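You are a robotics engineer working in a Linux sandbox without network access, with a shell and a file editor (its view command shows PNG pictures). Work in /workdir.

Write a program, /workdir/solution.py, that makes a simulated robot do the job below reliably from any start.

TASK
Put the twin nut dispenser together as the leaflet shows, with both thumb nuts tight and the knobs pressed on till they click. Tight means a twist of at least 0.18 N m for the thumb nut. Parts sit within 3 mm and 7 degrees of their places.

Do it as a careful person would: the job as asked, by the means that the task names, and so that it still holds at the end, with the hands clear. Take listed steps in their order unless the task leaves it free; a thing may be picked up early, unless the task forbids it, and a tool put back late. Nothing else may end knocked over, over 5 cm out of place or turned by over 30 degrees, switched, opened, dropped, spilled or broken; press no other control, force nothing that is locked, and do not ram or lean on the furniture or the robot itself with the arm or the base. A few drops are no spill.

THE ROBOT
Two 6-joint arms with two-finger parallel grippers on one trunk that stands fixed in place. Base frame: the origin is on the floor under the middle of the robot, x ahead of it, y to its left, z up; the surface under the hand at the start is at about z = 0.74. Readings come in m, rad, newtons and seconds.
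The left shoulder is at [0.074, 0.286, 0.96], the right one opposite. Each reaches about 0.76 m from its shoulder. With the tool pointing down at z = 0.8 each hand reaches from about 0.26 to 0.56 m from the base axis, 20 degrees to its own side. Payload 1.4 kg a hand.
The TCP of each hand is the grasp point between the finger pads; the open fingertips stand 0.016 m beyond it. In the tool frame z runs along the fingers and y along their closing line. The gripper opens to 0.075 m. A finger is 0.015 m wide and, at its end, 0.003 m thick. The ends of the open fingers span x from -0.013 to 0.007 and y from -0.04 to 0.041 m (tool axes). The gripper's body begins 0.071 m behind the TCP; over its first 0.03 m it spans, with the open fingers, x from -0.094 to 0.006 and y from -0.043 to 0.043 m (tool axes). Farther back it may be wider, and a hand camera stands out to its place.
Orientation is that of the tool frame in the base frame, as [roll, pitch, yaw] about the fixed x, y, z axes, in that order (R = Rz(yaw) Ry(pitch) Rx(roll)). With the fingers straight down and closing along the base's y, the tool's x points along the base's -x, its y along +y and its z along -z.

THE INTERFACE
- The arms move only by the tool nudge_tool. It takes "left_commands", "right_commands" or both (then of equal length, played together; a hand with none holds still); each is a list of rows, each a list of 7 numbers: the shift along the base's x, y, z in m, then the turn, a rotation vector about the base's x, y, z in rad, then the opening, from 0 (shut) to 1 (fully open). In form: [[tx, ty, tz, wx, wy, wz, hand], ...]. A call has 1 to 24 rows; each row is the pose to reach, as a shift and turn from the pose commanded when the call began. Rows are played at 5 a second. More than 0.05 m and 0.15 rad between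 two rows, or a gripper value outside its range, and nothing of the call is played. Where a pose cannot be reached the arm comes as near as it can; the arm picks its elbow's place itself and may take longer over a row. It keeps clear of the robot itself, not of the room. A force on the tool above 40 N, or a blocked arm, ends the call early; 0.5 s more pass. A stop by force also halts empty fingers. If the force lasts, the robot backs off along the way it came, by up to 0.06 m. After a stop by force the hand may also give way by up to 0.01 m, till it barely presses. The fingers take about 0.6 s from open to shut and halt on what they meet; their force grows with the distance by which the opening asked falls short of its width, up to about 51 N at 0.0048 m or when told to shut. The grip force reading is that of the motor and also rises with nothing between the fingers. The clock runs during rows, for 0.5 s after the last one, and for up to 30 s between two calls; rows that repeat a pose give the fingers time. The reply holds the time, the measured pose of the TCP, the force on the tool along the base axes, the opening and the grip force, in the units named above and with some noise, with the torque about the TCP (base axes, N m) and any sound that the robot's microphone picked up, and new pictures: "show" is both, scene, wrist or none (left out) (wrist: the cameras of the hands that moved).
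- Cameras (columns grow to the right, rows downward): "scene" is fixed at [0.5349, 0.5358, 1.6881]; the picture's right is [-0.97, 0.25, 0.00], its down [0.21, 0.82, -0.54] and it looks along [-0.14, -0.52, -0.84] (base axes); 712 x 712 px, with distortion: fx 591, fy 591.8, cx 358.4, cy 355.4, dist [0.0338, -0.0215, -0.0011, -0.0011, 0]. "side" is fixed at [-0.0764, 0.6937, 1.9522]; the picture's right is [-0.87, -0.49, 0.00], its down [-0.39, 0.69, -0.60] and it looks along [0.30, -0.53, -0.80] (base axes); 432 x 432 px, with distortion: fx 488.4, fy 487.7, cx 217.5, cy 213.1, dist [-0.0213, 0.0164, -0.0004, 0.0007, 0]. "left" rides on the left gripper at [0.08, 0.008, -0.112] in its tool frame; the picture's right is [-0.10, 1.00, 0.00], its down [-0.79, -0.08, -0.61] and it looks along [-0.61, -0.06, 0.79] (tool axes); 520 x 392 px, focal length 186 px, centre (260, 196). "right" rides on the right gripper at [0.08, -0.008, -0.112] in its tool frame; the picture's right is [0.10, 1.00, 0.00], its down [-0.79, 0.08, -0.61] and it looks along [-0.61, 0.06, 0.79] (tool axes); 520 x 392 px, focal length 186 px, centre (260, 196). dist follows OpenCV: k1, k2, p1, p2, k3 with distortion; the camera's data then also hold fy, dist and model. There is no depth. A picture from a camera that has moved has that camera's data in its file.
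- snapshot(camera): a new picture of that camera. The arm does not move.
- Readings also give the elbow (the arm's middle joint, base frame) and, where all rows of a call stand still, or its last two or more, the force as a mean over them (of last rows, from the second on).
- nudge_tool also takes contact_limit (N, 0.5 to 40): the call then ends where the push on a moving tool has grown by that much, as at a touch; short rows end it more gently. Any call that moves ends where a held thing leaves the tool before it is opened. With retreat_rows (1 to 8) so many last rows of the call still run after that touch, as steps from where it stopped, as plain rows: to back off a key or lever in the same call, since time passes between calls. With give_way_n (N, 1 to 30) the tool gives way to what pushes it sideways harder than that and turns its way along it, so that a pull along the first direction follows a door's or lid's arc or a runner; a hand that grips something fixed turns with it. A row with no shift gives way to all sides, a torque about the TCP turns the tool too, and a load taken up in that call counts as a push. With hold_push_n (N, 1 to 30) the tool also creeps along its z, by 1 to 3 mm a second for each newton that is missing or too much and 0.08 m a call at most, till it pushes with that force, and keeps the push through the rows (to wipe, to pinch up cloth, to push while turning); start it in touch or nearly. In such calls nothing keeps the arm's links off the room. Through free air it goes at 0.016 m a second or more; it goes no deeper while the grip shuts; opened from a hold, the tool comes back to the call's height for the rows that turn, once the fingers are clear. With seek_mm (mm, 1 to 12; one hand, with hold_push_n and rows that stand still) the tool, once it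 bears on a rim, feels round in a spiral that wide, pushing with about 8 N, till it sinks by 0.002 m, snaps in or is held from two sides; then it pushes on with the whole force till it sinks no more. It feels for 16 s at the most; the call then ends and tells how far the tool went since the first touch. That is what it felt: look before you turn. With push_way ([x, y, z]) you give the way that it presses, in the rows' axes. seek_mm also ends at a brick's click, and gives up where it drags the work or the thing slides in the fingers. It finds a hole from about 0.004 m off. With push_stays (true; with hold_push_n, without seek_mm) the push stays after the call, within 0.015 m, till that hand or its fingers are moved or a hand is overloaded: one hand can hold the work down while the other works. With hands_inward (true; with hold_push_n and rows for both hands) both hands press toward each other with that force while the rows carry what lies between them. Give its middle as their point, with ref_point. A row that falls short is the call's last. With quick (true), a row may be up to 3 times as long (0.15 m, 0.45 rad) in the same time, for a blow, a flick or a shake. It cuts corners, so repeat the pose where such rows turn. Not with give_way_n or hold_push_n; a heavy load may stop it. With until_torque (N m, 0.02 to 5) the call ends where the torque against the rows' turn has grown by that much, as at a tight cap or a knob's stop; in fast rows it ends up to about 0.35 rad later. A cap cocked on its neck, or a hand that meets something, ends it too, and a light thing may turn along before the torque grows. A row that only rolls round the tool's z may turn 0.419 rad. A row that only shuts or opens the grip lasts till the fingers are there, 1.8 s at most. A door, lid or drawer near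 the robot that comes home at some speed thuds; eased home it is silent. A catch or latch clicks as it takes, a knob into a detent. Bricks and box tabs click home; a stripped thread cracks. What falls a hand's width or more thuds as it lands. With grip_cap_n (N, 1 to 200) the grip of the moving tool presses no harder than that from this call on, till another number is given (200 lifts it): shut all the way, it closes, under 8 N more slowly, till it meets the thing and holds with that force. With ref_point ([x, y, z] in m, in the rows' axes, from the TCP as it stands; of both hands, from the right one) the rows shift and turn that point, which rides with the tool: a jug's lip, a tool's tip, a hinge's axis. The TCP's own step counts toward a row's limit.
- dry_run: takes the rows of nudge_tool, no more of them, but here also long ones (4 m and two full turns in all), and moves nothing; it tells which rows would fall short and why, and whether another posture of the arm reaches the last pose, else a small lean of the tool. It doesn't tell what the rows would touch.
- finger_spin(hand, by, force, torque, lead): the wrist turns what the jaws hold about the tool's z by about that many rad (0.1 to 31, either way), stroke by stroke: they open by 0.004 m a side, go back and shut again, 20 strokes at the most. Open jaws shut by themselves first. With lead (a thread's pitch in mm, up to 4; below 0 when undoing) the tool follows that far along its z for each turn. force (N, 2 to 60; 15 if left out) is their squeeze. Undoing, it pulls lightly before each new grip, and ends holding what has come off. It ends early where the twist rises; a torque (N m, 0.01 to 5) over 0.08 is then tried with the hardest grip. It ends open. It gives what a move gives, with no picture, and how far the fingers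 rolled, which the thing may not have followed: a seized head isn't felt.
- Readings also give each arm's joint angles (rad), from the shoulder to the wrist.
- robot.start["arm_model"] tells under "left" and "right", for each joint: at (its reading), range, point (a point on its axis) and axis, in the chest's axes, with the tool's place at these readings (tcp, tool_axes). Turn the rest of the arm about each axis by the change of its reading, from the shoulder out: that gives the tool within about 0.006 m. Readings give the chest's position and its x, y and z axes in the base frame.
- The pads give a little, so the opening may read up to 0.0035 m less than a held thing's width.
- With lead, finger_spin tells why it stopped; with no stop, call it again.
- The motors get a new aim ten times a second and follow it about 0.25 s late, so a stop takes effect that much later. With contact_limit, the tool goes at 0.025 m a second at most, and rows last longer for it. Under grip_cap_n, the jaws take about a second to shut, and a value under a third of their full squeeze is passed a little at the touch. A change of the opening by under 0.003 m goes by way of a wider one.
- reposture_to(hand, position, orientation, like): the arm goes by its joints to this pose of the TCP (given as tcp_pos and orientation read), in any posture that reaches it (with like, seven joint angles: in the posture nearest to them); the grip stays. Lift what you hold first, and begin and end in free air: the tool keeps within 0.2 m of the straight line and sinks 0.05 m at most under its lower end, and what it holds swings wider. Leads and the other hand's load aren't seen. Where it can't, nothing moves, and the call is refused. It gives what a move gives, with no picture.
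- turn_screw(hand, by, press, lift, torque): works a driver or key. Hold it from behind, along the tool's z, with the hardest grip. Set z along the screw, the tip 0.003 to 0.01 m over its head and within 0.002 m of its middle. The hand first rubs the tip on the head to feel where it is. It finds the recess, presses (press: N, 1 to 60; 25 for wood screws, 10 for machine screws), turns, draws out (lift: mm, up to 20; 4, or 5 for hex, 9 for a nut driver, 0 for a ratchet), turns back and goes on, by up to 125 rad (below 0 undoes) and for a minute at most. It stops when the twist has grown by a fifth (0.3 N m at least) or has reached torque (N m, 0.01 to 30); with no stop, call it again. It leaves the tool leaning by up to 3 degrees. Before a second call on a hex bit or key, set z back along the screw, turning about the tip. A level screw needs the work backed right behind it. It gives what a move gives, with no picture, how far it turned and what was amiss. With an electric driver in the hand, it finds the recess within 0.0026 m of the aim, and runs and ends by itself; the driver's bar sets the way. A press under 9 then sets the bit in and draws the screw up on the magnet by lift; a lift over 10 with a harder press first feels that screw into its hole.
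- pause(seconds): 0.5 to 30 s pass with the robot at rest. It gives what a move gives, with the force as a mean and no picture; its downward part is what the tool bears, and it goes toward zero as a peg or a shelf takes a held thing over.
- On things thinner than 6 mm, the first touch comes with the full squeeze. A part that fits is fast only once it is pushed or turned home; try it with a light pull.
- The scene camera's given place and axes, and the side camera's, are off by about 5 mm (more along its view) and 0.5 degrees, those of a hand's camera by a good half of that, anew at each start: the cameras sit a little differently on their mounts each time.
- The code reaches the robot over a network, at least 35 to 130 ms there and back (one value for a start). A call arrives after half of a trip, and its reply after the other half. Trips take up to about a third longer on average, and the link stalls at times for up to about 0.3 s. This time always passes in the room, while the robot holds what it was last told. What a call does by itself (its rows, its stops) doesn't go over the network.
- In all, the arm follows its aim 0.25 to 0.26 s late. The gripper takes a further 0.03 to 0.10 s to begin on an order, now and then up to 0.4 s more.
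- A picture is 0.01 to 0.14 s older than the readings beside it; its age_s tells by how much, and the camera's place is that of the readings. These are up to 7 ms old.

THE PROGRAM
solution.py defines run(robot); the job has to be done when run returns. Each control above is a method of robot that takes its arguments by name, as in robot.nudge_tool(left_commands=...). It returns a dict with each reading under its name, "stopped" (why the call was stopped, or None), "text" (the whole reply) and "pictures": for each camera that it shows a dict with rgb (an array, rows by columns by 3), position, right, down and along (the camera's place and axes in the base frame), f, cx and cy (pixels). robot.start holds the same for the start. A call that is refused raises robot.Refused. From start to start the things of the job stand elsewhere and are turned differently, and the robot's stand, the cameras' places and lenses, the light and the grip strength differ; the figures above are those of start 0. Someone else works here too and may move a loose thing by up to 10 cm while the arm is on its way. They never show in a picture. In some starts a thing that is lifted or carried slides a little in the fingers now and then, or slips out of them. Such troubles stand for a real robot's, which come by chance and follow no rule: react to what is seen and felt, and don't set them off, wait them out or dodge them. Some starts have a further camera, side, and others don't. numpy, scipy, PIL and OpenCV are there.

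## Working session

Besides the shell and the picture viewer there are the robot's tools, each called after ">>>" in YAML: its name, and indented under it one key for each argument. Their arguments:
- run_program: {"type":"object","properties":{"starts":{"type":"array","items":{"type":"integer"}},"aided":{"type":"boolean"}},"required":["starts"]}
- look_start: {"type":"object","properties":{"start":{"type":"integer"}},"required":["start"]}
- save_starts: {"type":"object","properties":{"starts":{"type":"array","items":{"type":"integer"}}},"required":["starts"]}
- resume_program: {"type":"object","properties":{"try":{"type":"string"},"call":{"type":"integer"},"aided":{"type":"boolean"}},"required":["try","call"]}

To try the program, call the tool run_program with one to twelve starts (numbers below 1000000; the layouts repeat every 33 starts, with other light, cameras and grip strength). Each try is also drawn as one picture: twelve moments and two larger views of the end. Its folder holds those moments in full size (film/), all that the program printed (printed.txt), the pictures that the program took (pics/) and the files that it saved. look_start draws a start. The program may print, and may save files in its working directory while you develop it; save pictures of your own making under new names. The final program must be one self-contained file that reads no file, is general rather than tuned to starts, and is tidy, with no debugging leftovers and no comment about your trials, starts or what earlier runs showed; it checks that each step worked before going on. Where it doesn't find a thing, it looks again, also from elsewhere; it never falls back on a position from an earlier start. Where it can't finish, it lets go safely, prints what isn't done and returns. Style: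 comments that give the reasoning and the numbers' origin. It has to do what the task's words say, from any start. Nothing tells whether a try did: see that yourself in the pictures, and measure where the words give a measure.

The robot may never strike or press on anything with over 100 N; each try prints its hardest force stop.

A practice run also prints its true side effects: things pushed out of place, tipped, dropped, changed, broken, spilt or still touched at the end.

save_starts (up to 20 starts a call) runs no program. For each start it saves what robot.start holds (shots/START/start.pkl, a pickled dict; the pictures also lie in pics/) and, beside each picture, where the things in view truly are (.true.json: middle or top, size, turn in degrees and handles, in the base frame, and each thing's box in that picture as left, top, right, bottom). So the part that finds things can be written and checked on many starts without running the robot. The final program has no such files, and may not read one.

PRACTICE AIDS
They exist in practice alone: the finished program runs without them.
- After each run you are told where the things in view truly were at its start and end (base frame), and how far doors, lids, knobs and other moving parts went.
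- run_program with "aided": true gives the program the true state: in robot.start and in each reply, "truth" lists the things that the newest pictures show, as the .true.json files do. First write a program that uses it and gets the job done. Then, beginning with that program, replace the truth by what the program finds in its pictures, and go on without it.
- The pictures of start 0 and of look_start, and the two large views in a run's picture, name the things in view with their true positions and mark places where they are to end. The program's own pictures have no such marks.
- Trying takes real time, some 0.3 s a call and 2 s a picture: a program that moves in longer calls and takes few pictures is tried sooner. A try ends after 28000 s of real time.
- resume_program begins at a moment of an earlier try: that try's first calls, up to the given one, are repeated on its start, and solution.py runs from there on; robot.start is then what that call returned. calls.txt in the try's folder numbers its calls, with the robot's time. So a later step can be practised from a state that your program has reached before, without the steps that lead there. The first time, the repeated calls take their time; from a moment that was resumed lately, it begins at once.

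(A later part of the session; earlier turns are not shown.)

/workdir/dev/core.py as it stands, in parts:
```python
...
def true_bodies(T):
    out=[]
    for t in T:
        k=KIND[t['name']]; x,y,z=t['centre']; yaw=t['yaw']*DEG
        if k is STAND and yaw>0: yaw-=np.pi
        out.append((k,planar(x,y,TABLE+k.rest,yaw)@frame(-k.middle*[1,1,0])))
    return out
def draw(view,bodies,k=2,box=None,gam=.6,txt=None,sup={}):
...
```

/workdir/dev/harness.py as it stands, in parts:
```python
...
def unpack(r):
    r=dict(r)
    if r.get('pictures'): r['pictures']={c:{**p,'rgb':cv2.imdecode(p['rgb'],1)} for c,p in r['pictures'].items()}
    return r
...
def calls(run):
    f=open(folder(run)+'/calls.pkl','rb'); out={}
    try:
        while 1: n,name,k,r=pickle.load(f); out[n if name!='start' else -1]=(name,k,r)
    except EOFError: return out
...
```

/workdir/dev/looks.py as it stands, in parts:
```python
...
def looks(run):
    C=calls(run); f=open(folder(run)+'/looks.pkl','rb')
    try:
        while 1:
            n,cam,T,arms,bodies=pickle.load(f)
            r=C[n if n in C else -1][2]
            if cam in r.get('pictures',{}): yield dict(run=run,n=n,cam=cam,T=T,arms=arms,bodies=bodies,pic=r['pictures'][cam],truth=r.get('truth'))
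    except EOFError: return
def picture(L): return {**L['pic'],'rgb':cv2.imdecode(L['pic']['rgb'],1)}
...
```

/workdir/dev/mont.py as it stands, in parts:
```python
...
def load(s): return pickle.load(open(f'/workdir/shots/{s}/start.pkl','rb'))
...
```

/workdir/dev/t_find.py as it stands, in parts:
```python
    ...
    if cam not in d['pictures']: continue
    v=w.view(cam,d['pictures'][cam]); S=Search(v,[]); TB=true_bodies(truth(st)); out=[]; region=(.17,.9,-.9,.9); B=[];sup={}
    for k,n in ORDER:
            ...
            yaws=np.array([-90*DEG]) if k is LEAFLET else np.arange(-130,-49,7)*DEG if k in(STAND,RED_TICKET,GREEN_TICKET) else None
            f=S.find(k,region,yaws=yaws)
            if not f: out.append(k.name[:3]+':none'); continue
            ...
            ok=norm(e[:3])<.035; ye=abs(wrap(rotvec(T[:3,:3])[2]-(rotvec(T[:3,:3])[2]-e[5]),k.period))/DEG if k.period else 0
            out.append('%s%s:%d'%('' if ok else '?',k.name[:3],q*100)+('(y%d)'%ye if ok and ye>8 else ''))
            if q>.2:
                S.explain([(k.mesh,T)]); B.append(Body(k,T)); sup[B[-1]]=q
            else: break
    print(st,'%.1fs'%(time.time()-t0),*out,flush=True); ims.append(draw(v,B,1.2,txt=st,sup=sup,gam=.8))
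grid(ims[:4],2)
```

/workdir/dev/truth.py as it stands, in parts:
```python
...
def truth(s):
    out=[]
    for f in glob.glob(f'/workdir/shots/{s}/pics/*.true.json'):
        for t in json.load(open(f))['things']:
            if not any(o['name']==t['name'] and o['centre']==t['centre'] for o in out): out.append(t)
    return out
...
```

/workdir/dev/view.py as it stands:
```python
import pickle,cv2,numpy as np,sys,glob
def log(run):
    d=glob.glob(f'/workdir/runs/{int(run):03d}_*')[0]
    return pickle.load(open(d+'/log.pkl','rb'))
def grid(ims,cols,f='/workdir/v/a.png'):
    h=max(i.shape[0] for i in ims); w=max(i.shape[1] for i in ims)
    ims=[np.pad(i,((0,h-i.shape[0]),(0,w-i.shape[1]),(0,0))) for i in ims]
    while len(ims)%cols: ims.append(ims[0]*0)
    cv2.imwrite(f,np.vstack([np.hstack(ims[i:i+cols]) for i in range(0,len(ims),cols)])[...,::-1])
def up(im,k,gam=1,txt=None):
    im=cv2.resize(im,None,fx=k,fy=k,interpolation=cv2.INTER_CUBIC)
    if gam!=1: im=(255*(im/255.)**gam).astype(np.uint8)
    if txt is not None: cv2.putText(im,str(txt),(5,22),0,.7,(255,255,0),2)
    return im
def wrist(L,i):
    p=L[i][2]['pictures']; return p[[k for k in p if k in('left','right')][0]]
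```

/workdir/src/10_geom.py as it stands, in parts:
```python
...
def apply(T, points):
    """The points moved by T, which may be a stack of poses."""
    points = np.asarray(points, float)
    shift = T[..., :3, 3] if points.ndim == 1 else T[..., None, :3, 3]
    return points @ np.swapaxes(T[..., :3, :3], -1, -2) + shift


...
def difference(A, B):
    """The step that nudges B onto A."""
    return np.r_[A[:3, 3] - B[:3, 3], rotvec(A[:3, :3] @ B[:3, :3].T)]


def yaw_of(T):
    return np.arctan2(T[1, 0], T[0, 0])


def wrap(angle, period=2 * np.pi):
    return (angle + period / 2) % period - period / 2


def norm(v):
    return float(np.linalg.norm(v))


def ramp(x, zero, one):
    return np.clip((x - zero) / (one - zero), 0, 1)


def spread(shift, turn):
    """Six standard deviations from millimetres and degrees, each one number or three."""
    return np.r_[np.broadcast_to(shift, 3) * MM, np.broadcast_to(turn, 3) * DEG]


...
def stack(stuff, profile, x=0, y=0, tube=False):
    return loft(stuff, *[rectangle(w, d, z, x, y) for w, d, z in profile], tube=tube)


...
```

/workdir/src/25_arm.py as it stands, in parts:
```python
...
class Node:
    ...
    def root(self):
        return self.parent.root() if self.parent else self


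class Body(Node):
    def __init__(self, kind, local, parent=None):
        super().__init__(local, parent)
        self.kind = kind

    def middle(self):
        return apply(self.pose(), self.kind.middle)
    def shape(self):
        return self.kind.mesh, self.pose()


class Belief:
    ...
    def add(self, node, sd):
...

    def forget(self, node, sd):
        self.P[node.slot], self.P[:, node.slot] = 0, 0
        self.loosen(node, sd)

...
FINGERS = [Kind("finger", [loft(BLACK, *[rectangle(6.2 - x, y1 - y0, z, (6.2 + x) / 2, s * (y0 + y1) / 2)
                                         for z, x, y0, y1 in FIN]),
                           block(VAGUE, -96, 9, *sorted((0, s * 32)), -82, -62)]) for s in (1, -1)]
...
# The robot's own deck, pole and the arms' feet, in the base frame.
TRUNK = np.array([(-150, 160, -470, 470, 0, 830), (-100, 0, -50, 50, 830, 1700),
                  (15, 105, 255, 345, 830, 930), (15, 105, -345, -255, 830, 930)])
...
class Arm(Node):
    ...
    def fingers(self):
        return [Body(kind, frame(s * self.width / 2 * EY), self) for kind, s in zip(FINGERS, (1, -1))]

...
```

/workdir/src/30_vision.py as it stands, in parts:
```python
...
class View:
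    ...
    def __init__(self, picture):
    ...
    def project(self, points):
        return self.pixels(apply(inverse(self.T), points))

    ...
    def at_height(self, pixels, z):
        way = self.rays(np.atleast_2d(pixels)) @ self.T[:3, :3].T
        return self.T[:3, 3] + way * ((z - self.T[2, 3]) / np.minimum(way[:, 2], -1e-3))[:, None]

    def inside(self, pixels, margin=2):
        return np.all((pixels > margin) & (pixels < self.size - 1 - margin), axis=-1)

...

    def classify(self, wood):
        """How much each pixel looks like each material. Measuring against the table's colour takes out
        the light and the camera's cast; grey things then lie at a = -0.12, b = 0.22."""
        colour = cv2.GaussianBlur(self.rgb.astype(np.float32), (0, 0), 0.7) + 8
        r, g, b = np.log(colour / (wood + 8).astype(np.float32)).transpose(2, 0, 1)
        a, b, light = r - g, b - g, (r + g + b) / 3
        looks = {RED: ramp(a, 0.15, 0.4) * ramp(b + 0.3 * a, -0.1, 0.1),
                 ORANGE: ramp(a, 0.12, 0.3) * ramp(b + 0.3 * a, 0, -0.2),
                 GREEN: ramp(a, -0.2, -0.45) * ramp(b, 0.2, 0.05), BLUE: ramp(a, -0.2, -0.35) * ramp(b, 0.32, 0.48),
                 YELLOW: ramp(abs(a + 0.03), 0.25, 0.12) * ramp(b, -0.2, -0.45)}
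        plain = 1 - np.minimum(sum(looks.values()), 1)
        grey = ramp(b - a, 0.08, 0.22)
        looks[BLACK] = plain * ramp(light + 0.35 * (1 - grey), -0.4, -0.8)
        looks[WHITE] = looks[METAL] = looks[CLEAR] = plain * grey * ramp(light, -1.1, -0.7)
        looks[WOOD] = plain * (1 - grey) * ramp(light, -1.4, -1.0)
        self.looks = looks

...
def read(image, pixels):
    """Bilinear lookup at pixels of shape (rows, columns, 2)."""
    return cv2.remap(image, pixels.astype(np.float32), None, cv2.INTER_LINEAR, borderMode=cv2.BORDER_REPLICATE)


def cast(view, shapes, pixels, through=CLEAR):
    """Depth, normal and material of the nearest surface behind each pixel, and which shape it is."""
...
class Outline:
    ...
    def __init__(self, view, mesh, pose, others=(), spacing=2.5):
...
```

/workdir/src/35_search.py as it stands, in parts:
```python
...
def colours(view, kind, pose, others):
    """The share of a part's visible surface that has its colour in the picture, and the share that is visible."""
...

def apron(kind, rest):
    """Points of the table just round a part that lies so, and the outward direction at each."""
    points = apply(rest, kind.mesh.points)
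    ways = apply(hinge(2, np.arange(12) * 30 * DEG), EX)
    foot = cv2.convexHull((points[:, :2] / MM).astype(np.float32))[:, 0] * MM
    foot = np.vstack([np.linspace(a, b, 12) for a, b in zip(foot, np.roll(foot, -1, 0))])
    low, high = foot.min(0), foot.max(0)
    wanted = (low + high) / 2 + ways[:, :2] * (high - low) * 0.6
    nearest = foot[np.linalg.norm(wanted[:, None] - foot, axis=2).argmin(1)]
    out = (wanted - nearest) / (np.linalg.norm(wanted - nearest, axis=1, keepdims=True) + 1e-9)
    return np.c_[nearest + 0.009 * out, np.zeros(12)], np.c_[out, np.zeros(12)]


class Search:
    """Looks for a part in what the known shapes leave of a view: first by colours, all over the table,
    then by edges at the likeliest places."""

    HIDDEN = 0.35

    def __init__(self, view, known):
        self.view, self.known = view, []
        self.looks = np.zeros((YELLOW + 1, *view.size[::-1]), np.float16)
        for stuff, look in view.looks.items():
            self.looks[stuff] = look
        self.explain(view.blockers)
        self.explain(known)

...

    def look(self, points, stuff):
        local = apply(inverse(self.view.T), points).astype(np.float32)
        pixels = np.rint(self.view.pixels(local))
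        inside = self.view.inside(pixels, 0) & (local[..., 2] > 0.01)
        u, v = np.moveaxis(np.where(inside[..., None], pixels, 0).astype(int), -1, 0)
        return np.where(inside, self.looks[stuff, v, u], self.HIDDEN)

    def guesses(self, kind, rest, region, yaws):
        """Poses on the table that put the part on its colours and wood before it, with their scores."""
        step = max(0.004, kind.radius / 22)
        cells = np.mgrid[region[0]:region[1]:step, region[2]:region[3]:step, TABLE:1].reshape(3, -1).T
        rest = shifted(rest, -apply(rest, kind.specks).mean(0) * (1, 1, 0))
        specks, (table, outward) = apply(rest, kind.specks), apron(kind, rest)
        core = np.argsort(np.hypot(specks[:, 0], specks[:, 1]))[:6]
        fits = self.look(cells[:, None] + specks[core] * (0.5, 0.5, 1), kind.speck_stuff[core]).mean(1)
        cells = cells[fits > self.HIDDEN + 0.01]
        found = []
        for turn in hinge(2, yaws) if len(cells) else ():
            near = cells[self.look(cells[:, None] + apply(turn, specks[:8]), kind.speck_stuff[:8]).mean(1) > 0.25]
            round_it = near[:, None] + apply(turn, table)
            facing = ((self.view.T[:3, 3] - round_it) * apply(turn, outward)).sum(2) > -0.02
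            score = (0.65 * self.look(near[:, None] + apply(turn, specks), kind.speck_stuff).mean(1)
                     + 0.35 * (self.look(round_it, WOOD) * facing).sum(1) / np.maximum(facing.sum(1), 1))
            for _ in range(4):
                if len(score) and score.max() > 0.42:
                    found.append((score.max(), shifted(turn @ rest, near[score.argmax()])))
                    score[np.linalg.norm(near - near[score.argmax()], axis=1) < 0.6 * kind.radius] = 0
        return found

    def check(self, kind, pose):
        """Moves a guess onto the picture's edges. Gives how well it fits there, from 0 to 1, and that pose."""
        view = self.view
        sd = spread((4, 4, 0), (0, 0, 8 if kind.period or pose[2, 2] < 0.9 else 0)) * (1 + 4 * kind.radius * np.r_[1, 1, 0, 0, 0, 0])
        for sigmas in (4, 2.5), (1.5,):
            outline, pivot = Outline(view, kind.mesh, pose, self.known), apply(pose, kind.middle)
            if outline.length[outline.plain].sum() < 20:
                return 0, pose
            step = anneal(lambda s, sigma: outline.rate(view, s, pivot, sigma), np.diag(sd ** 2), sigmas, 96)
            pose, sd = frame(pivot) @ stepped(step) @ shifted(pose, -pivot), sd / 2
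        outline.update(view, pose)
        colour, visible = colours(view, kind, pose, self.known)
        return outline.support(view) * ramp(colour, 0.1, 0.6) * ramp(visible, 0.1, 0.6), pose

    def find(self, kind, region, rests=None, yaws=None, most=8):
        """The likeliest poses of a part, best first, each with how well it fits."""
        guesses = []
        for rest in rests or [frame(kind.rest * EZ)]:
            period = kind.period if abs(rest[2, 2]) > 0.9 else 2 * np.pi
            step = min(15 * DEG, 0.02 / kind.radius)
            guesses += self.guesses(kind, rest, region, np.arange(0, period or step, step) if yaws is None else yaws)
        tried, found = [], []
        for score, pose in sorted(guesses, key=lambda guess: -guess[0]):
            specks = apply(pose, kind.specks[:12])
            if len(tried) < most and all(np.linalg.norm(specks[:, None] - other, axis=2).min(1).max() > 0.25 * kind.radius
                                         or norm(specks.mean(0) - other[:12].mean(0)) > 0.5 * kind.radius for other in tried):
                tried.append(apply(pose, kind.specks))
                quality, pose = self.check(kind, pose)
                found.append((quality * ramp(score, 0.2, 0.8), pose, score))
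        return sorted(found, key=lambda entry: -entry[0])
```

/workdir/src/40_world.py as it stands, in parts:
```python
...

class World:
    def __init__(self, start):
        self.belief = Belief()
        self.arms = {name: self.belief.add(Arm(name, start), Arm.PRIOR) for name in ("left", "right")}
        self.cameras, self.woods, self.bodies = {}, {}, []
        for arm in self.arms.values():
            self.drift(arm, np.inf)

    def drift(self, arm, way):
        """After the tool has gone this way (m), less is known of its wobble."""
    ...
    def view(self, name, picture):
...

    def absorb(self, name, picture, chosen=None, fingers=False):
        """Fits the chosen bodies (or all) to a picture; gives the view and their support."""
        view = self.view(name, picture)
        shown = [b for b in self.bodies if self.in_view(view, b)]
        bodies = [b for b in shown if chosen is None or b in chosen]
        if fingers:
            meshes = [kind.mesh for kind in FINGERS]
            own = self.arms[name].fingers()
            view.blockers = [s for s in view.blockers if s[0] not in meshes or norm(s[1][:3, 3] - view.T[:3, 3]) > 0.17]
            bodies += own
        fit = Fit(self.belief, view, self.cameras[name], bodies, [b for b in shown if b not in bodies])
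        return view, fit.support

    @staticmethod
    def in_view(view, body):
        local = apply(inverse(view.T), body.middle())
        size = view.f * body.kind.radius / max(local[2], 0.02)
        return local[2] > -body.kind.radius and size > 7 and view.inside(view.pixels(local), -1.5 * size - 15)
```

View /workdir/v/a.png

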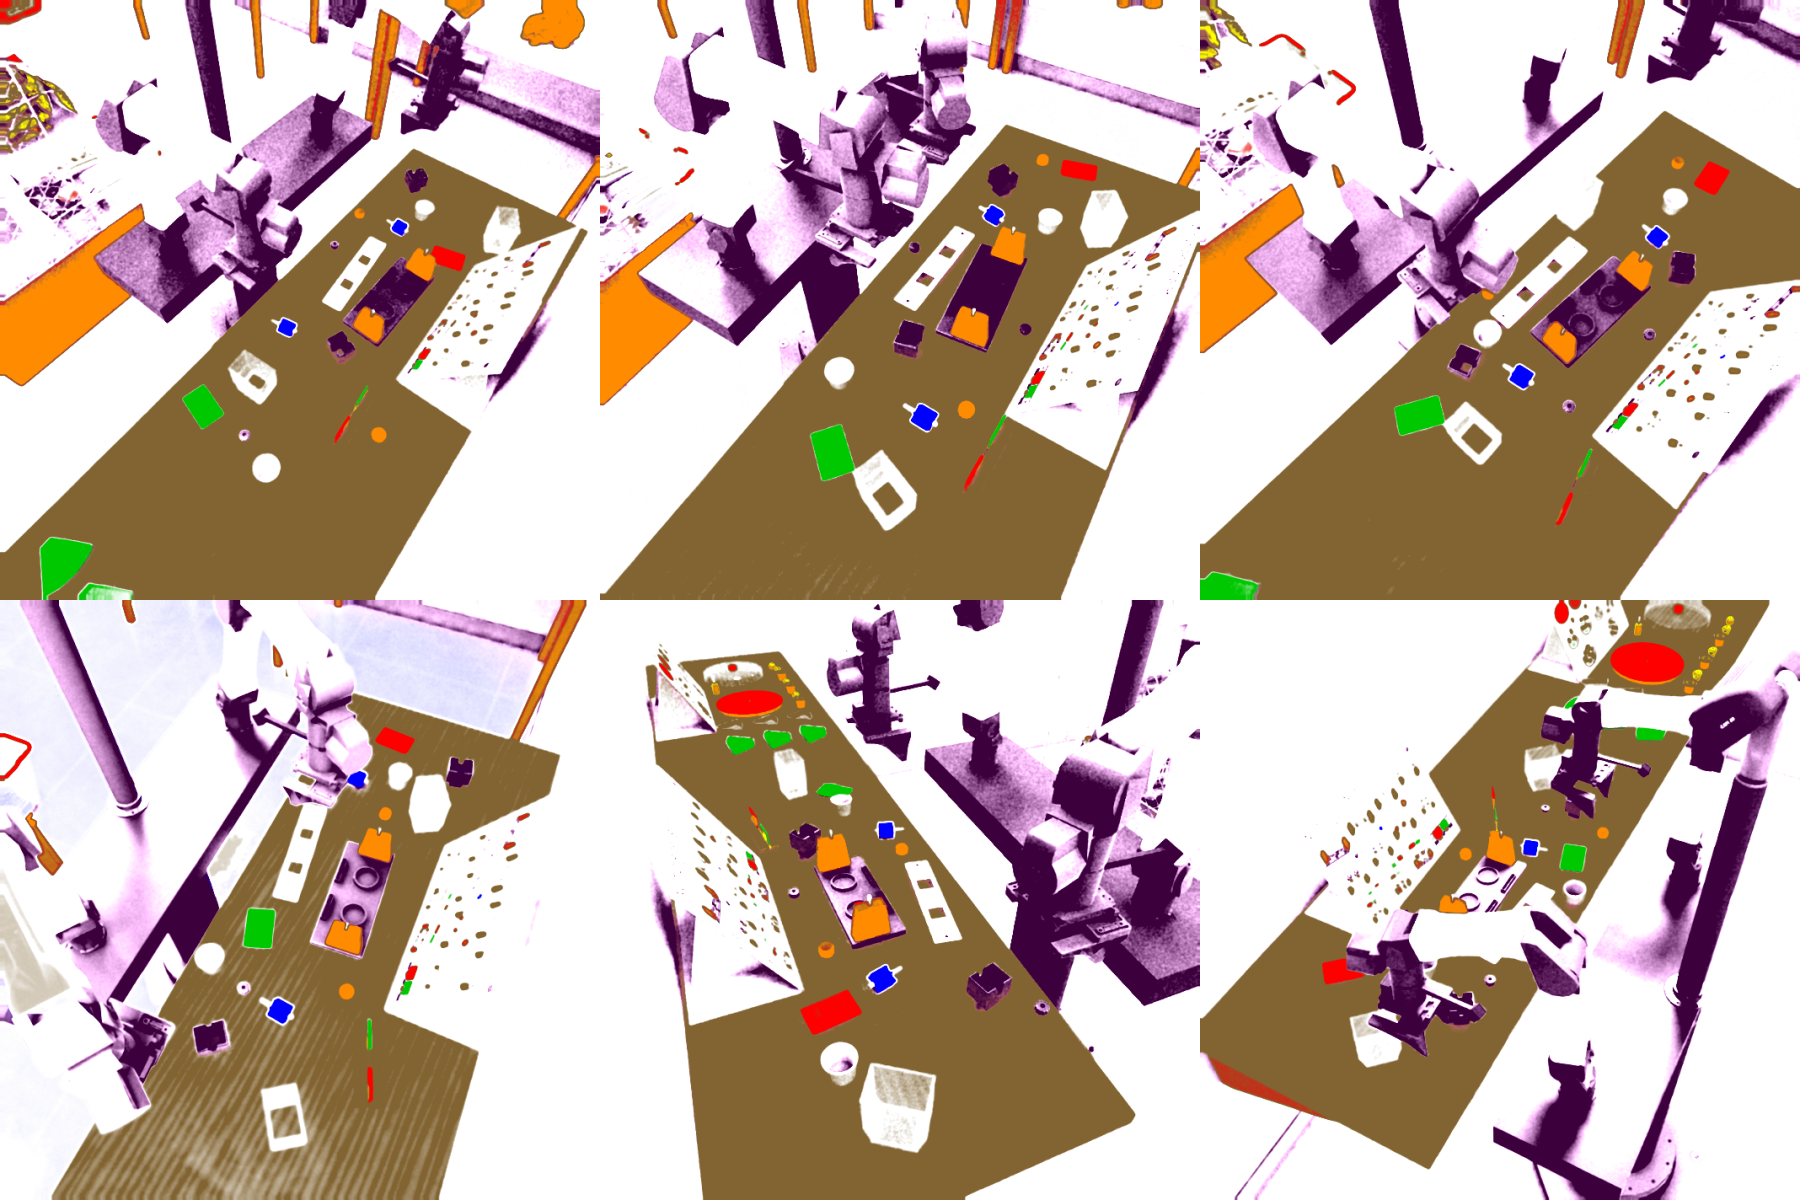

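```bash
cd /workdir; python - <<'EOF'
s=open('src/25_arm.py').read()
s=s.replace("(-150, 160, -470, 470, 0, 830)","(-150, 160, -470, 470, 740, 830)")
open('src/25_arm.py','w').write(s)
s=open('src/30_vision.py').read()
s=s.replace("ramp(light + 0.35 * (1 - grey), -0.4, -0.8)","ramp(light + 0.5 * (1 - grey), -0.2, -0.65)")
s=s.replace('''    def classify(self, wood):''','''    def table(self):
        """The table's extent (x0, x1, y0, y1), as far as this picture shows it."""
        x, y = np.mgrid[0.1:1.1:0.005, -1.1:1.1:0.005]
        pixels = self.project(np.stack([x, y, np.full_like(x, TABLE)], -1))
        wood = cv2.morphologyEx(np.uint8((read(self.looks[WOOD], pixels) > 0.5) & self.inside(pixels)),
                                cv2.MORPH_OPEN, np.ones((7, 7))) > 0
        x, y = x[wood.sum(1) > 12, 0], y[0, wood.sum(0) > 12]
        return np.array([x[0], x[-1], y[0], y[-1]])

    def classify(self, wood):''')
open('src/30_vision.py','w').write(s)
s=open('src/35_search.py').read()
a=s.index('def apron'); b=s.index('class Search')
s=s[:a]+'''def apron(kind, rest):
    """Points of the table just round a part that lies so, and the outward direction at each."""
    foot = cv2.convexHull((apply(rest, kind.mesh.points)[:, :2] / MM).astype(np.float32))[:, 0] * MM
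    foot = np.vstack([foot, foot[0]])
    way = np.r_[0, np.cumsum(np.linalg.norm(np.diff(foot, axis=0), axis=1))]
    points = np.array([np.interp(np.arange(24) / 24 * way[-1], way, column) for column in foot.T]).T
    out = (np.roll(points, -1, 0) - np.roll(points, 1, 0))[:, ::-1] * (1, -1)
    out /= np.linalg.norm(out, axis=1, keepdims=True)
    return np.c_[points + 0.009 * out, np.zeros(24)], np.c_[out, np.zeros(24)]


'''+s[b:]
a=s.index('    def __init__(self, view, known)'); b=s.index('    def look(self')
s=s[:a]+'''    def __init__(self, view, table, known):
        self.view, self.table, self.known = view, table, []
        self.looks = np.zeros((YELLOW + 1, *view.size[::-1]), np.float16)
        for stuff, look in view.looks.items():
            self.looks[stuff] = look
        self.pixels = np.mgrid[1:view.size[1]:3, 1:view.size[0]:3][::-1].transpose(1, 2, 0)
        x, y, _ = view.at_height(self.pixels.reshape(-1, 2), TABLE).T
        self.hide((x < table[0]) | (x > table[1]) | (y < table[2]) | (y > table[3]), (BLACK, WHITE, METAL, CLEAR))
        self.explain(view.blockers)
        self.known = []
        self.explain(known)

    def hide(self, mask, materials):
        """Makes these of the grid's pixels count neither for nor against a guess."""
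        mask = np.pad(np.kron(mask.reshape(self.pixels.shape[:2]), np.ones((3, 3), np.uint8)), (0, 2))
        mask = cv2.dilate(mask[:self.view.size[1], :self.view.size[0]], np.ones((3, 3))) > 0
        for stuff in materials:
            self.looks[stuff, mask] = self.HIDDEN

    def explain(self, shapes):
        self.known += shapes
        stuff = np.concatenate([cast(self.view, shapes, part, None)[2] for part in np.array_split(self.pixels.reshape(-1, 2), 8)])
        self.hide((stuff != NOTHING) & (stuff != CLEAR), self.view.looks)
        self.hide(stuff == CLEAR, (WHITE, METAL, CLEAR, WOOD))

'''+s[b:]
s=s.replace("def guesses(self, kind, rest, region, yaws):","def guesses(self, kind, rest, yaws):").replace("step = max(0.004, kind.radius / 22)","step, region = np.clip(kind.radius / 22, 0.004, 0.008), self.table")
s=s.replace("def find(self, kind, region, rests","def find(self, kind, rests").replace("self.guesses(kind, rest, region, ","self.guesses(kind, rest, ")
open('src/35_search.py','w').write(s)
s=open('dev/t_find.py').read()
s=s.replace("S=Search(v,[]);","S=Search(v,v.table(),[]);").replace("S.find(k,region,yaws","S.find(k,yaws").replace("            if q>.2:\n","            if k is LEAFLET: LT=T; S.table[2]=max(S.table[2],T[1,3]-.72); out.append(str((S.table-T[[0,0,1,1],3]).round(2))+str(np.array([[f_(U[1,3]-T[1,3] for kk,U in TB) for f_ in(min,max)]]).round(2)))\n            if q>.2:\n")
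s=s.replace("out.append('%s%s:%d'%('' if ok else '?',k.name[:3],q*100)+('(y%d)'%ye if ok and ye>8 else ''))","out.append(('%s%s:%d'%('' if ok else '?',k.name[:3],q*100)+('(y%d)'%ye if ok and ye>8 else ''))*(not(ok and q>.6 and ye<8)))")
s=s.replace("*out,flush","*filter(None,out),flush")
open('dev/t_find.py','w').write(s)
EOF
cd dev; python t_find.py scene $(seq 0 2 32) > /tmp/a.txt & python t_find.py scene $(seq 1 2 31) > /tmp/b.txt; wait; sort -n /tmp/a.txt /tmp/b.txt
```

```text
0 3.3s ?lea:93 [-0.39  0.19 -0.72  0.52][[-0.6   0.34]] pad:83(y8) ?cup:20 ?kno:100 ?thu:78 red:47 gre:none
1 3.9s ?lea:80 [-0.41  0.18 -0.72  0.55][[-0.47  0.37]] gre:37 ?hou:23 pad:none ?cup:54 ?kno:100 ?thu:44 red:56 gre:29
2 2.9s ?lea:89 [-0.39  0.19 -0.72  0.53][[-0.55  0.36]] ?kno:86 ?thu:82
3 2.9s ?lea:84 [-0.39  0.2  -0.72  0.61][[-0.48  0.49]] ?kno:100 ?thu:100
4 3.1s ?lea:94 [-0.4   0.19 -0.72  0.64][[-0.48  0.5 ]] cup:59 kno:none ?thu:100 red:41 gre:36
5 2.9s ?lea:98 [-0.39  0.19 -0.72  0.59][[-0.4   0.48]] kno:none ?thu:83
6 3.1s ?lea:64 [-0.38  0.21 -0.72  0.53][[-0.58  0.41]] ?cup:49 ?kno:100 ?thu:94 red:23 ?gre:17
7 2.7s ?lea:78 [-0.39  0.2  -0.63  0.61][[-0.51  0.43]] ?red:0 pad:none ?cup:16 ?kno:97 ?thu:98 ?thu:20
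8 2.2s ?lea:77 [-0.39  0.19 -0.72  0.55][[-0.56  0.45]] ?bri:33 red:none hou:10(y35) pad:none hop:50 hop:49 ?cup:55 ?kno:100 kno:none ?thu:72 ?thu:28 red:42 gre:29
9 2.7s ?lea:92 [-0.4   0.19 -0.71  0.6 ][[-0.47  0.47]] red:27 pad:4(y159) ?kno:100 ?thu:89 ?thu:25
10 2.9s ?lea:98 [-0.38  0.2  -0.72  0.61][[-0.5   0.49]] gre:51(y16) ?kno:100 ?thu:100 red:19 ?gre:27
11 2.3s ?lea:93 [-0.41  0.19 -0.72  0.63][[-0.5  0.5]] ?hou:26 pad:none ?hop:12 ?cup:34 kno:none ?thu:48 ?red:12 ?gre:9
12 2.5s ?lea:87 [-0.41  0.19 -0.72  0.63][[-0.42  0.49]] ?sta:16 ?bri:27 pad:19(y41) ?cup:45 ?kno:100 ?thu:40 red:32 gre:42
13 2.7s ?lea:76 [-0.37  0.22 -0.72  0.57][[-0.54  0.45]] ?sta:2 ?bri:34 ?hou:12 pad:none ?hop:13 ?cup:14 ?kno:96 ?thu:98 ?thu:33 red:51 gre:44
14 2.7s ?lea:95 [-0.39  0.2  -0.72  0.6 ][[-0.53  0.48]] cup:52 ?kno:50 ?thu:89 red:36 gre:9
15 3.5s ?lea:51 [-0.36  0.22 -0.72  0.41][[-0.71  0.29]] ?hop:65 ?cup:63 ?kno:86 kno:30 ?thu:96 red:41 ?gre:28
16 2.3s ?lea:71 [-0.4   0.2  -0.72  0.62][[-0.47  0.45]] sta:42 ?bri:30 red:8(y81) hou:56(y68) ?hou:8 pad:none hop:18(y85) ?cup:23 ?cup:25 ?kno:100 ?thu:94 ?thu:0 gre:none
17 3.1s ?lea:78 [-0.39  0.19 -0.6   0.71][[-0.36  0.61]] sta:54 ?kno:100 ?thu:100 ?thu:71
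18 2.7s ?lea:92 [-0.39  0.2  -0.72  0.58][[-0.45  0.42]] ?bri:38 hou:24(y26) hop:53 ?cup:24 ?cup:8 kno:none ?thu:8 red:51 gre:55
19 3.2s ?lea:87 [-0.4   0.2  -0.56  0.56][[-0.5   0.38]] ?gre:6 ?hop:12 ?kno:100 ?thu:100 red:44
20 4.1s ?lea:67 [-0.39  0.19 -0.56  0.69][[-0.42  0.53]] sta:48 ?bri:47 ?red:0 ?hou:37 pad:50(y175) hop:47(y62) ?hop:28 ?cup:32 cup:30 ?kno:100 ?thu:95 ?thu:63
21 3.7s ?lea:91 [-0.39  0.17 -0.7   0.56][[-0.44  0.45]] hou:27(y57) ?kno:94 ?kno:31 ?thu:81 red:53
22 3.9s ?lea:61 [-0.36  0.23 -0.72  0.53][[-0.6   0.44]] red:46 ?hop:19 ?kno:100 ?thu:100 red:54
23 2.9s ?lea:77 [-0.37  0.21 -0.72  0.6 ][[-0.52  0.39]] hou:37 cup:30 ?kno:100 ?thu:98
24 3.4s ?lea:77 [-0.4   0.2  -0.72  0.54][[-0.46  0.44]] ?hou:23 ?cup:23 ?kno:100 ?thu:93 red:32 gre:11
25 3.4s ?lea:60 [-0.37  0.22 -0.72  0.64][[-0.37  0.54]] sta:42 ?bri:32 hop:49 ?hop:28 ?kno:100 ?thu:98
26 3.0s ?lea:81 [-0.37  0.21 -0.72  0.57][[-0.58  0.47]] pad:97(y8) ?kno:55 kno:29 ?thu:89 red:35 gre:none
27 3.1s ?lea:97 [-0.39  0.2  -0.72  0.61][[-0.47  0.45]] ?kno:29 ?thu:100 gre:56
28 2.9s ?lea:78 [-0.39  0.2  -0.72  0.61][[-0.46  0.53]] ?kno:100 ?thu:100 red:59 ?gre:18
29 2.5s ?lea:92 [-0.39  0.19 -0.72  0.59][[-0.49  0.43]] gre:30(y88) ?hop:37 ?cup:54 ?kno:100 ?thu:100 red:30 ?gre:6
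30 2.6s ?lea:95 [-0.4   0.19 -0.72  0.57][[-0.46  0.46]] sta:51 red:2(y86) ?hou:2 pad:none ?hop:9 ?cup:39 ?kno:100 ?kno:34 ?thu:100 ?thu:26 red:53 gre:36
31 2.6s ?lea:98 [-0.38  0.2  -0.72  0.59][[-0.49  0.44]] gre:35 ?hop:16 cup:21 ?kno:92 ?thu:97 red:31 ?gre:35
32 2.6s ?lea:70 [-0.38  0.2  -0.72  0.59][[-0.51  0.47]] ?gre:4 pad:none ?hop:7 ?kno:77 ?thu:89 red:none gre:36
```

```bash
cd /workdir; python - <<'EOF'
s=open('src/35_search.py').read()
s=s.replace("found.append((quality * ramp(score, 0.2, 0.8), pose, score))","found.append((quality * ramp(score, 0.2, 0.8), pose))")
s=s.replace('''        """The likeliest poses of a part, best first, each with how well it fits."""''','''        """How well the likeliest pose of a part fits, and that pose."""''')
s=s.replace("tried, found = [], []","tried, found = [], [(0, None)]").replace("return sorted(found, key=lambda entry: -entry[0])","return max(found, key=lambda entry: entry[0])")
s=s.replace('''        sd = spread((4, 4, 0), (0, 0, 8 if kind.period or pose[2, 2] < 0.9 else 0)) * (1 + 4 * kind.radius * np.r_[1, 1, 0, 0, 0, 0])
''','''        sd = spread((5, 5, 0), (0, 0, min(0.5 / kind.radius, 8) if kind.period or pose[2, 2] < 0.9 else 0))
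''')
open('src/35_search.py','w').write(s)

s=open('src/25_arm.py').read()
s=s.replace('''        self.kind = kind

''','''        self.kind, self.trust = kind, 1.0

''')
s=s.replace('''    def forget(self, node, sd):''','''    def remove(self, node):
        self.nodes.remove(node)
        self.P[node.slot], self.P[:, node.slot] = 0, 0

    def forget(self, node, sd):''')
open('src/25_arm.py','w').write(s)

s=open('src/40_world.py').read()
s=s.replace('''class World:
''','''# Large things first: what they explain of a picture is not mistaken for a smaller one.
KIT = {LEAFLET: 1, STAND: 1, PLATE: 1, RED_LID: 1, GREEN_LID: 1, HOUSING: 2, WHEEL: 2, HOPPER: 2, CUP: 2, KNOB: 2, NUT: 2,
       RED_TICKET: 1, GREEN_TICKET: 1}
# These face the robot, to within so many degrees.
FACING = {LEAFLET: 4, STAND: 49, RED_TICKET: 49, GREEN_TICKET: 49}
# These are only known well enough to keep clear of them.
SCENERY = LEAFLET, RACK


class World:
''')
s=s.replace("self.cameras, self.woods, self.bodies = {}, {}, []","self.cameras, self.woods, self.bodies, self.table = {}, {}, [], None")
a=s.index('    def absorb'); b=s.index('    @staticmethod')
s=s[:a]+'''    def absorb(self, name, picture, fingers=False):
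        """Fits the bodies to a picture. Gives the view, and how well it bears out each body that it should show."""
        view = self.view(name, picture)
        shown = [b for b in self.bodies if self.in_view(view, b)]
        bodies = [b for b in shown if b.kind not in SCENERY]
        blockers = view.blockers
        if fingers:
            meshes = [kind.mesh for kind in FINGERS]
            view.blockers = [s for s in blockers if s[0] not in meshes or norm(s[1][:3, 3] - view.T[:3, 3]) > 0.17]
            bodies += self.arms[name].fingers()
        support = Fit(self.belief, view, self.cameras[name], bodies, [b for b in shown if b not in bodies]).support
        view.blockers, seen = blockers, {}
        for body in shown:
            colour, visible = colours(view, body.kind, body.pose(), [b.shape() for b in shown if b is not body])
            if body in support and visible > 0.3:
                seen[body] = support[body] * ramp(colour, 0.1, 0.5)
                body.visible = visible
        # A picture that fits nothing may be at fault itself.
        if any(quality > Fit.GOOD and body.root() is not self.arms.get(name) for body, quality in seen.items()):
            for body, quality in seen.items():
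                body.trust += 0.6 * ramp(body.visible, 0.4, 0.9) * (quality - body.trust)
                if body.trust < 0.25 and body.parent is None and body.kind is not STAND:
                    self.remove(body)
        return view, seen

    def of(self, kind):
        return [body for body in self.bodies if body.kind is kind]

    def missing(self):
        return [kind for kind, count in KIT.items() for _ in range(count - len(self.of(kind)))]

    def remove(self, body):
        self.bodies.remove(body)
        self.belief.remove(body)

    def discover(self, name, view, least):
        """Adds those of the missing parts that fit the view at least so well."""
        if self.table is None:
            self.lay_out(view)
        if not self.missing():
            return
        search, found = Search(view, self.table, [body.shape() for body in self.bodies]), []
        for kind in self.missing():
            yaws = (np.arange(-FACING[kind], FACING[kind] + 1, 7) - 90) * DEG if kind in FACING else None
            quality, pose = search.find(kind, yaws=yaws)
            if quality > least:
                found.append(self.add(kind, pose, spread((12, 12, 0.2), (0.1, 0.1, 6 if kind.period else 0))))
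                found[-1].trust = quality
                search.explain([found[-1].shape()])
        Fit(self.belief, view, self.cameras[name], found, [body for body in self.bodies if body not in found])

    def lay_out(self, view):
        """Finds the table in a view from above, and the leaflet that marks this job's part of it."""
        self.table = view.table()
        search = Search(view, np.array([-9, 9, -9, 9]), [])
        search.table = self.table + (0.25, 0, 0, 0)
        quality, pose = search.find(LEAFLET, yaws=np.array([-90 * DEG]))
        if quality > 0.3:
            self.add(LEAFLET, pose, np.zeros(6))
            self.table[2:] = np.clip(self.table[2:], pose[1, 3] - 0.72, pose[1, 3] + 0.72)

'''+s[b:]
s=s.replace("KIT = {LEAFLET: 1, STAND","KIT = {STAND").replace("FACING = {LEAFLET: 4, ","FACING = {")
open('src/40_world.py','w').write(s)
EOF
cd dev; cat > t_leaf3.py <<'EOF'
from core import *
for st in range(33):
    d=load(st); w=World(d); v=w.view('scene',d['pictures']['scene']); w.lay_out(v); T=w.of(LEAFLET)[0].pose(); TB=true_bodies(truth(st))
    print(st,(v.table()-T[[0,0,1,1],3]).round(3),np.array([f_(U[1,3]-T[1,3] for kk,U in TB) for f_ in(min,max)]).round(2),'%.1f'%(yaw_of(T)/DEG),end=' | ' if st%2==0 else '\n')
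EOF
python t_leaf3.py; cat > t_survey.py <<'EOF'
from harness import *
def audit(w,st):
    TB=true_bodies(truth(st)); out=[]
    for b in w.bodies:
        e=[difference(b.pose(),U) for kk,U in TB if kk is b.kind]
        if not e: continue
        e=min(e,key=lambda x:norm(x[:3])); ye=abs(wrap(e[5],b.kind.period))/DEG if b.kind.period else 0
        if norm(e[:3])>.02 or ye>4 or b.trust<.6: out.append('%s:%d/%d/t%d'%(b.kind.name[:7],norm(e[:3])*1e3,ye,b.trust*100))
    return out,[k.name for k in w.missing()]
if __name__=='__main__':
  for run in sys.argv[1:]:
    C=calls(run); st=int(run.split('_')[1]); w=World(C[-1][2]); t0=time.time(); ims=[]
    for n in [-1,1,2,3,4,5]:
        r=unpack(C[n][2]); w.read(r)
        for c in ('scene','side','left','right'):
            if c in r.get('pictures',{}):
                B0=list(w.bodies); v,seen=w.absorb(c,r['pictures'][c],fingers=c in w.arms); gone=[b.kind.name for b in B0 if b not in w.bodies]; B0=list(w.bodies)
                if c in('scene','side') or n>0: w.discover(c,v,.55)
                new=['%s:%d'%(b.kind.name,b.trust*100) for b in w.bodies if b not in B0]
                if c!='scene' and (new or gone): print('   ',n,c,'new',new,'gone',gone)
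                if n>0: ims.append(draw(v,w.bodies,1.1,txt=(n,c),sup=seen))
    print(run,'%.1fs'%(time.time()-t0),*audit(w,st)); grid(ims,3)
EOF
python t_survey.py 020_0 020_2 020_3 020_9 020_10 020_24 018_7 019_6 009_26 008_11
```

```text
0 [-0.393  0.187 -1.133  0.522] [-0.6   0.34] -90.0 | 1 [-0.415  0.18  -0.985  0.545] [-0.47  0.37] -90.6
2 [-0.389  0.191 -0.985  0.525] [-0.55  0.36] -88.6 | 3 [-0.393  0.197 -0.559  0.821] [-0.27  0.7 ] -89.7
4 [-0.399  0.186 -0.94   0.635] [-0.48  0.5 ] -89.9 | 5 [-0.386  0.194 -0.8    0.6  ] [-0.4   0.49] -90.4
6 [-0.379  0.211 -0.084  1.736] [0.62 1.62] -84.9 | 7 [-0.39   0.2   -0.629  0.606] [-0.51  0.43] -89.1
8 [-0.394  0.186 -1.104  0.551] [-0.56  0.45] -90.4 | 9 [-0.397  0.188 -0.668  0.647] [-0.43  0.52] -89.3
10 [-0.381  0.199 -1.057  0.608] [-0.5   0.49] -90.4 | 11 [-0.405  0.195 -1.169  0.631] [-0.5  0.5] -90.4
12 [-0.407  0.193 -1.149  0.631] [-0.42  0.49] -91.4 | 13 [-0.377  0.213 -1.162  0.533] [-0.58  0.41] -94.5
14 [-0.388  0.197 -1.061  0.604] [-0.53  0.48] -89.9 | 15 [-0.384  0.196 -1.158  0.607] [-0.51  0.49] -90.1
16 [-0.401  0.199 -0.98   0.625] [-0.47  0.45] -90.1 | 17 [-0.393  0.192 -0.623  0.687] [-0.38  0.59] -89.9
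18 [-0.39   0.195 -1.087  0.583] [-0.45  0.42] -90.6 | 19 [-0.398  0.197 -0.55   0.565] [-0.49  0.39] -88.8
20 [-0.389  0.191 -0.6    0.65 ] [-0.45  0.5 ] -91.5 | 21 [-0.389  0.166 -0.696  0.559] [-0.44  0.45] -91.3
22 [-0.359  0.226 -0.74   0.505] [-0.62  0.42] -89.0 | 23 [-0.374  0.211 -0.782  0.638] [-0.48  0.43] -90.6
24 [-0.396  0.204 -0.989  0.546] [-0.46  0.44] -89.5 | 25 [-0.366  0.224 -0.803  0.602] [-0.41  0.51] -90.0
26 [-0.37   0.215 -1.042  0.563] [-0.59  0.46] -88.2 | 27 [-0.387  0.198 -1.143  0.607] [-0.47  0.45] -90.7
28 [-0.394  0.196 -1.186  0.614] [-0.46  0.53] -90.7 | 29 [-0.387  0.198 -0.369  1.681] [0.6  1.52] -92.0
30 [-0.397  0.188 -1.081  0.569] [-0.46  0.46] -89.0 | 31 [-0.381  0.204 -1.11   0.585] [-0.49  0.44] -90.5
32 [-0.381  0.199 -1.085  0.59 ] [-0.51  0.47] -90.5 |     1 left new ['cup:63'] gone []
    2 right new ['green ticket:66'] gone []
020_0 8.6s ['knob:398/0/t99', 'thumb n:594/0/t99'] ['red ticket']
020_2 7.1s ['knob:646/0/t92', 'thumb n:567/0/t92'] []
    -1 right new [] gone ['red ticket']
020_3 10.1s ['knob:745/0/t99', 'thumb n:322/0/t99'] ['red ticket']
    -1 side new ['red lid:100', 'paddle wheel:96'] gone []
    1 left new [] gone ['red ticket']
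    2 left new [] gone ['green ticket']
    3 left new ['thumb nut:87'] gone []
020_9 11.0s ['knob:452/0/t96', 'thumb n:593/0/t99'] ['red ticket', 'green ticket']
    1 right new ['green lid:99'] gone ['green ticket']
    2 right new ['green ticket:58'] gone []
    4 right new ['red ticket:57'] gone []
020_10 11.0s ['knob:349/0/t99', 'thumb n:547/0/t99', 'red tic:7/1/t57'] []
    -1 right new [] gone ['thumb nut']
    1 left new ['housing:78', 'thumb nut:55'] gone []
    3 right new ['cup:90'] gone ['thumb nut']
    4 left new ['thumb nut:100'] gone []
020_24 12.3s ['knob:643/0/t52', 'thumb n:269/0/t99'] ['red ticket', 'green ticket']Traceback (most recent call last):
  File "/workdir/dev/t_survey.py", line 12, in <module>
    C=calls(run); st=int(run.split('_')[1]); w=World(C[-1][2]); t0=time.time(); ims=[]
  File "/workdir/dev/harness.py", line 31, in calls
    f=open(folder(run)+'/calls.pkl','rb'); out={}
FileNotFoundError: [Errno 2] No such file or directory: '/workdir/runs/018_start7/calls.pkl'
```

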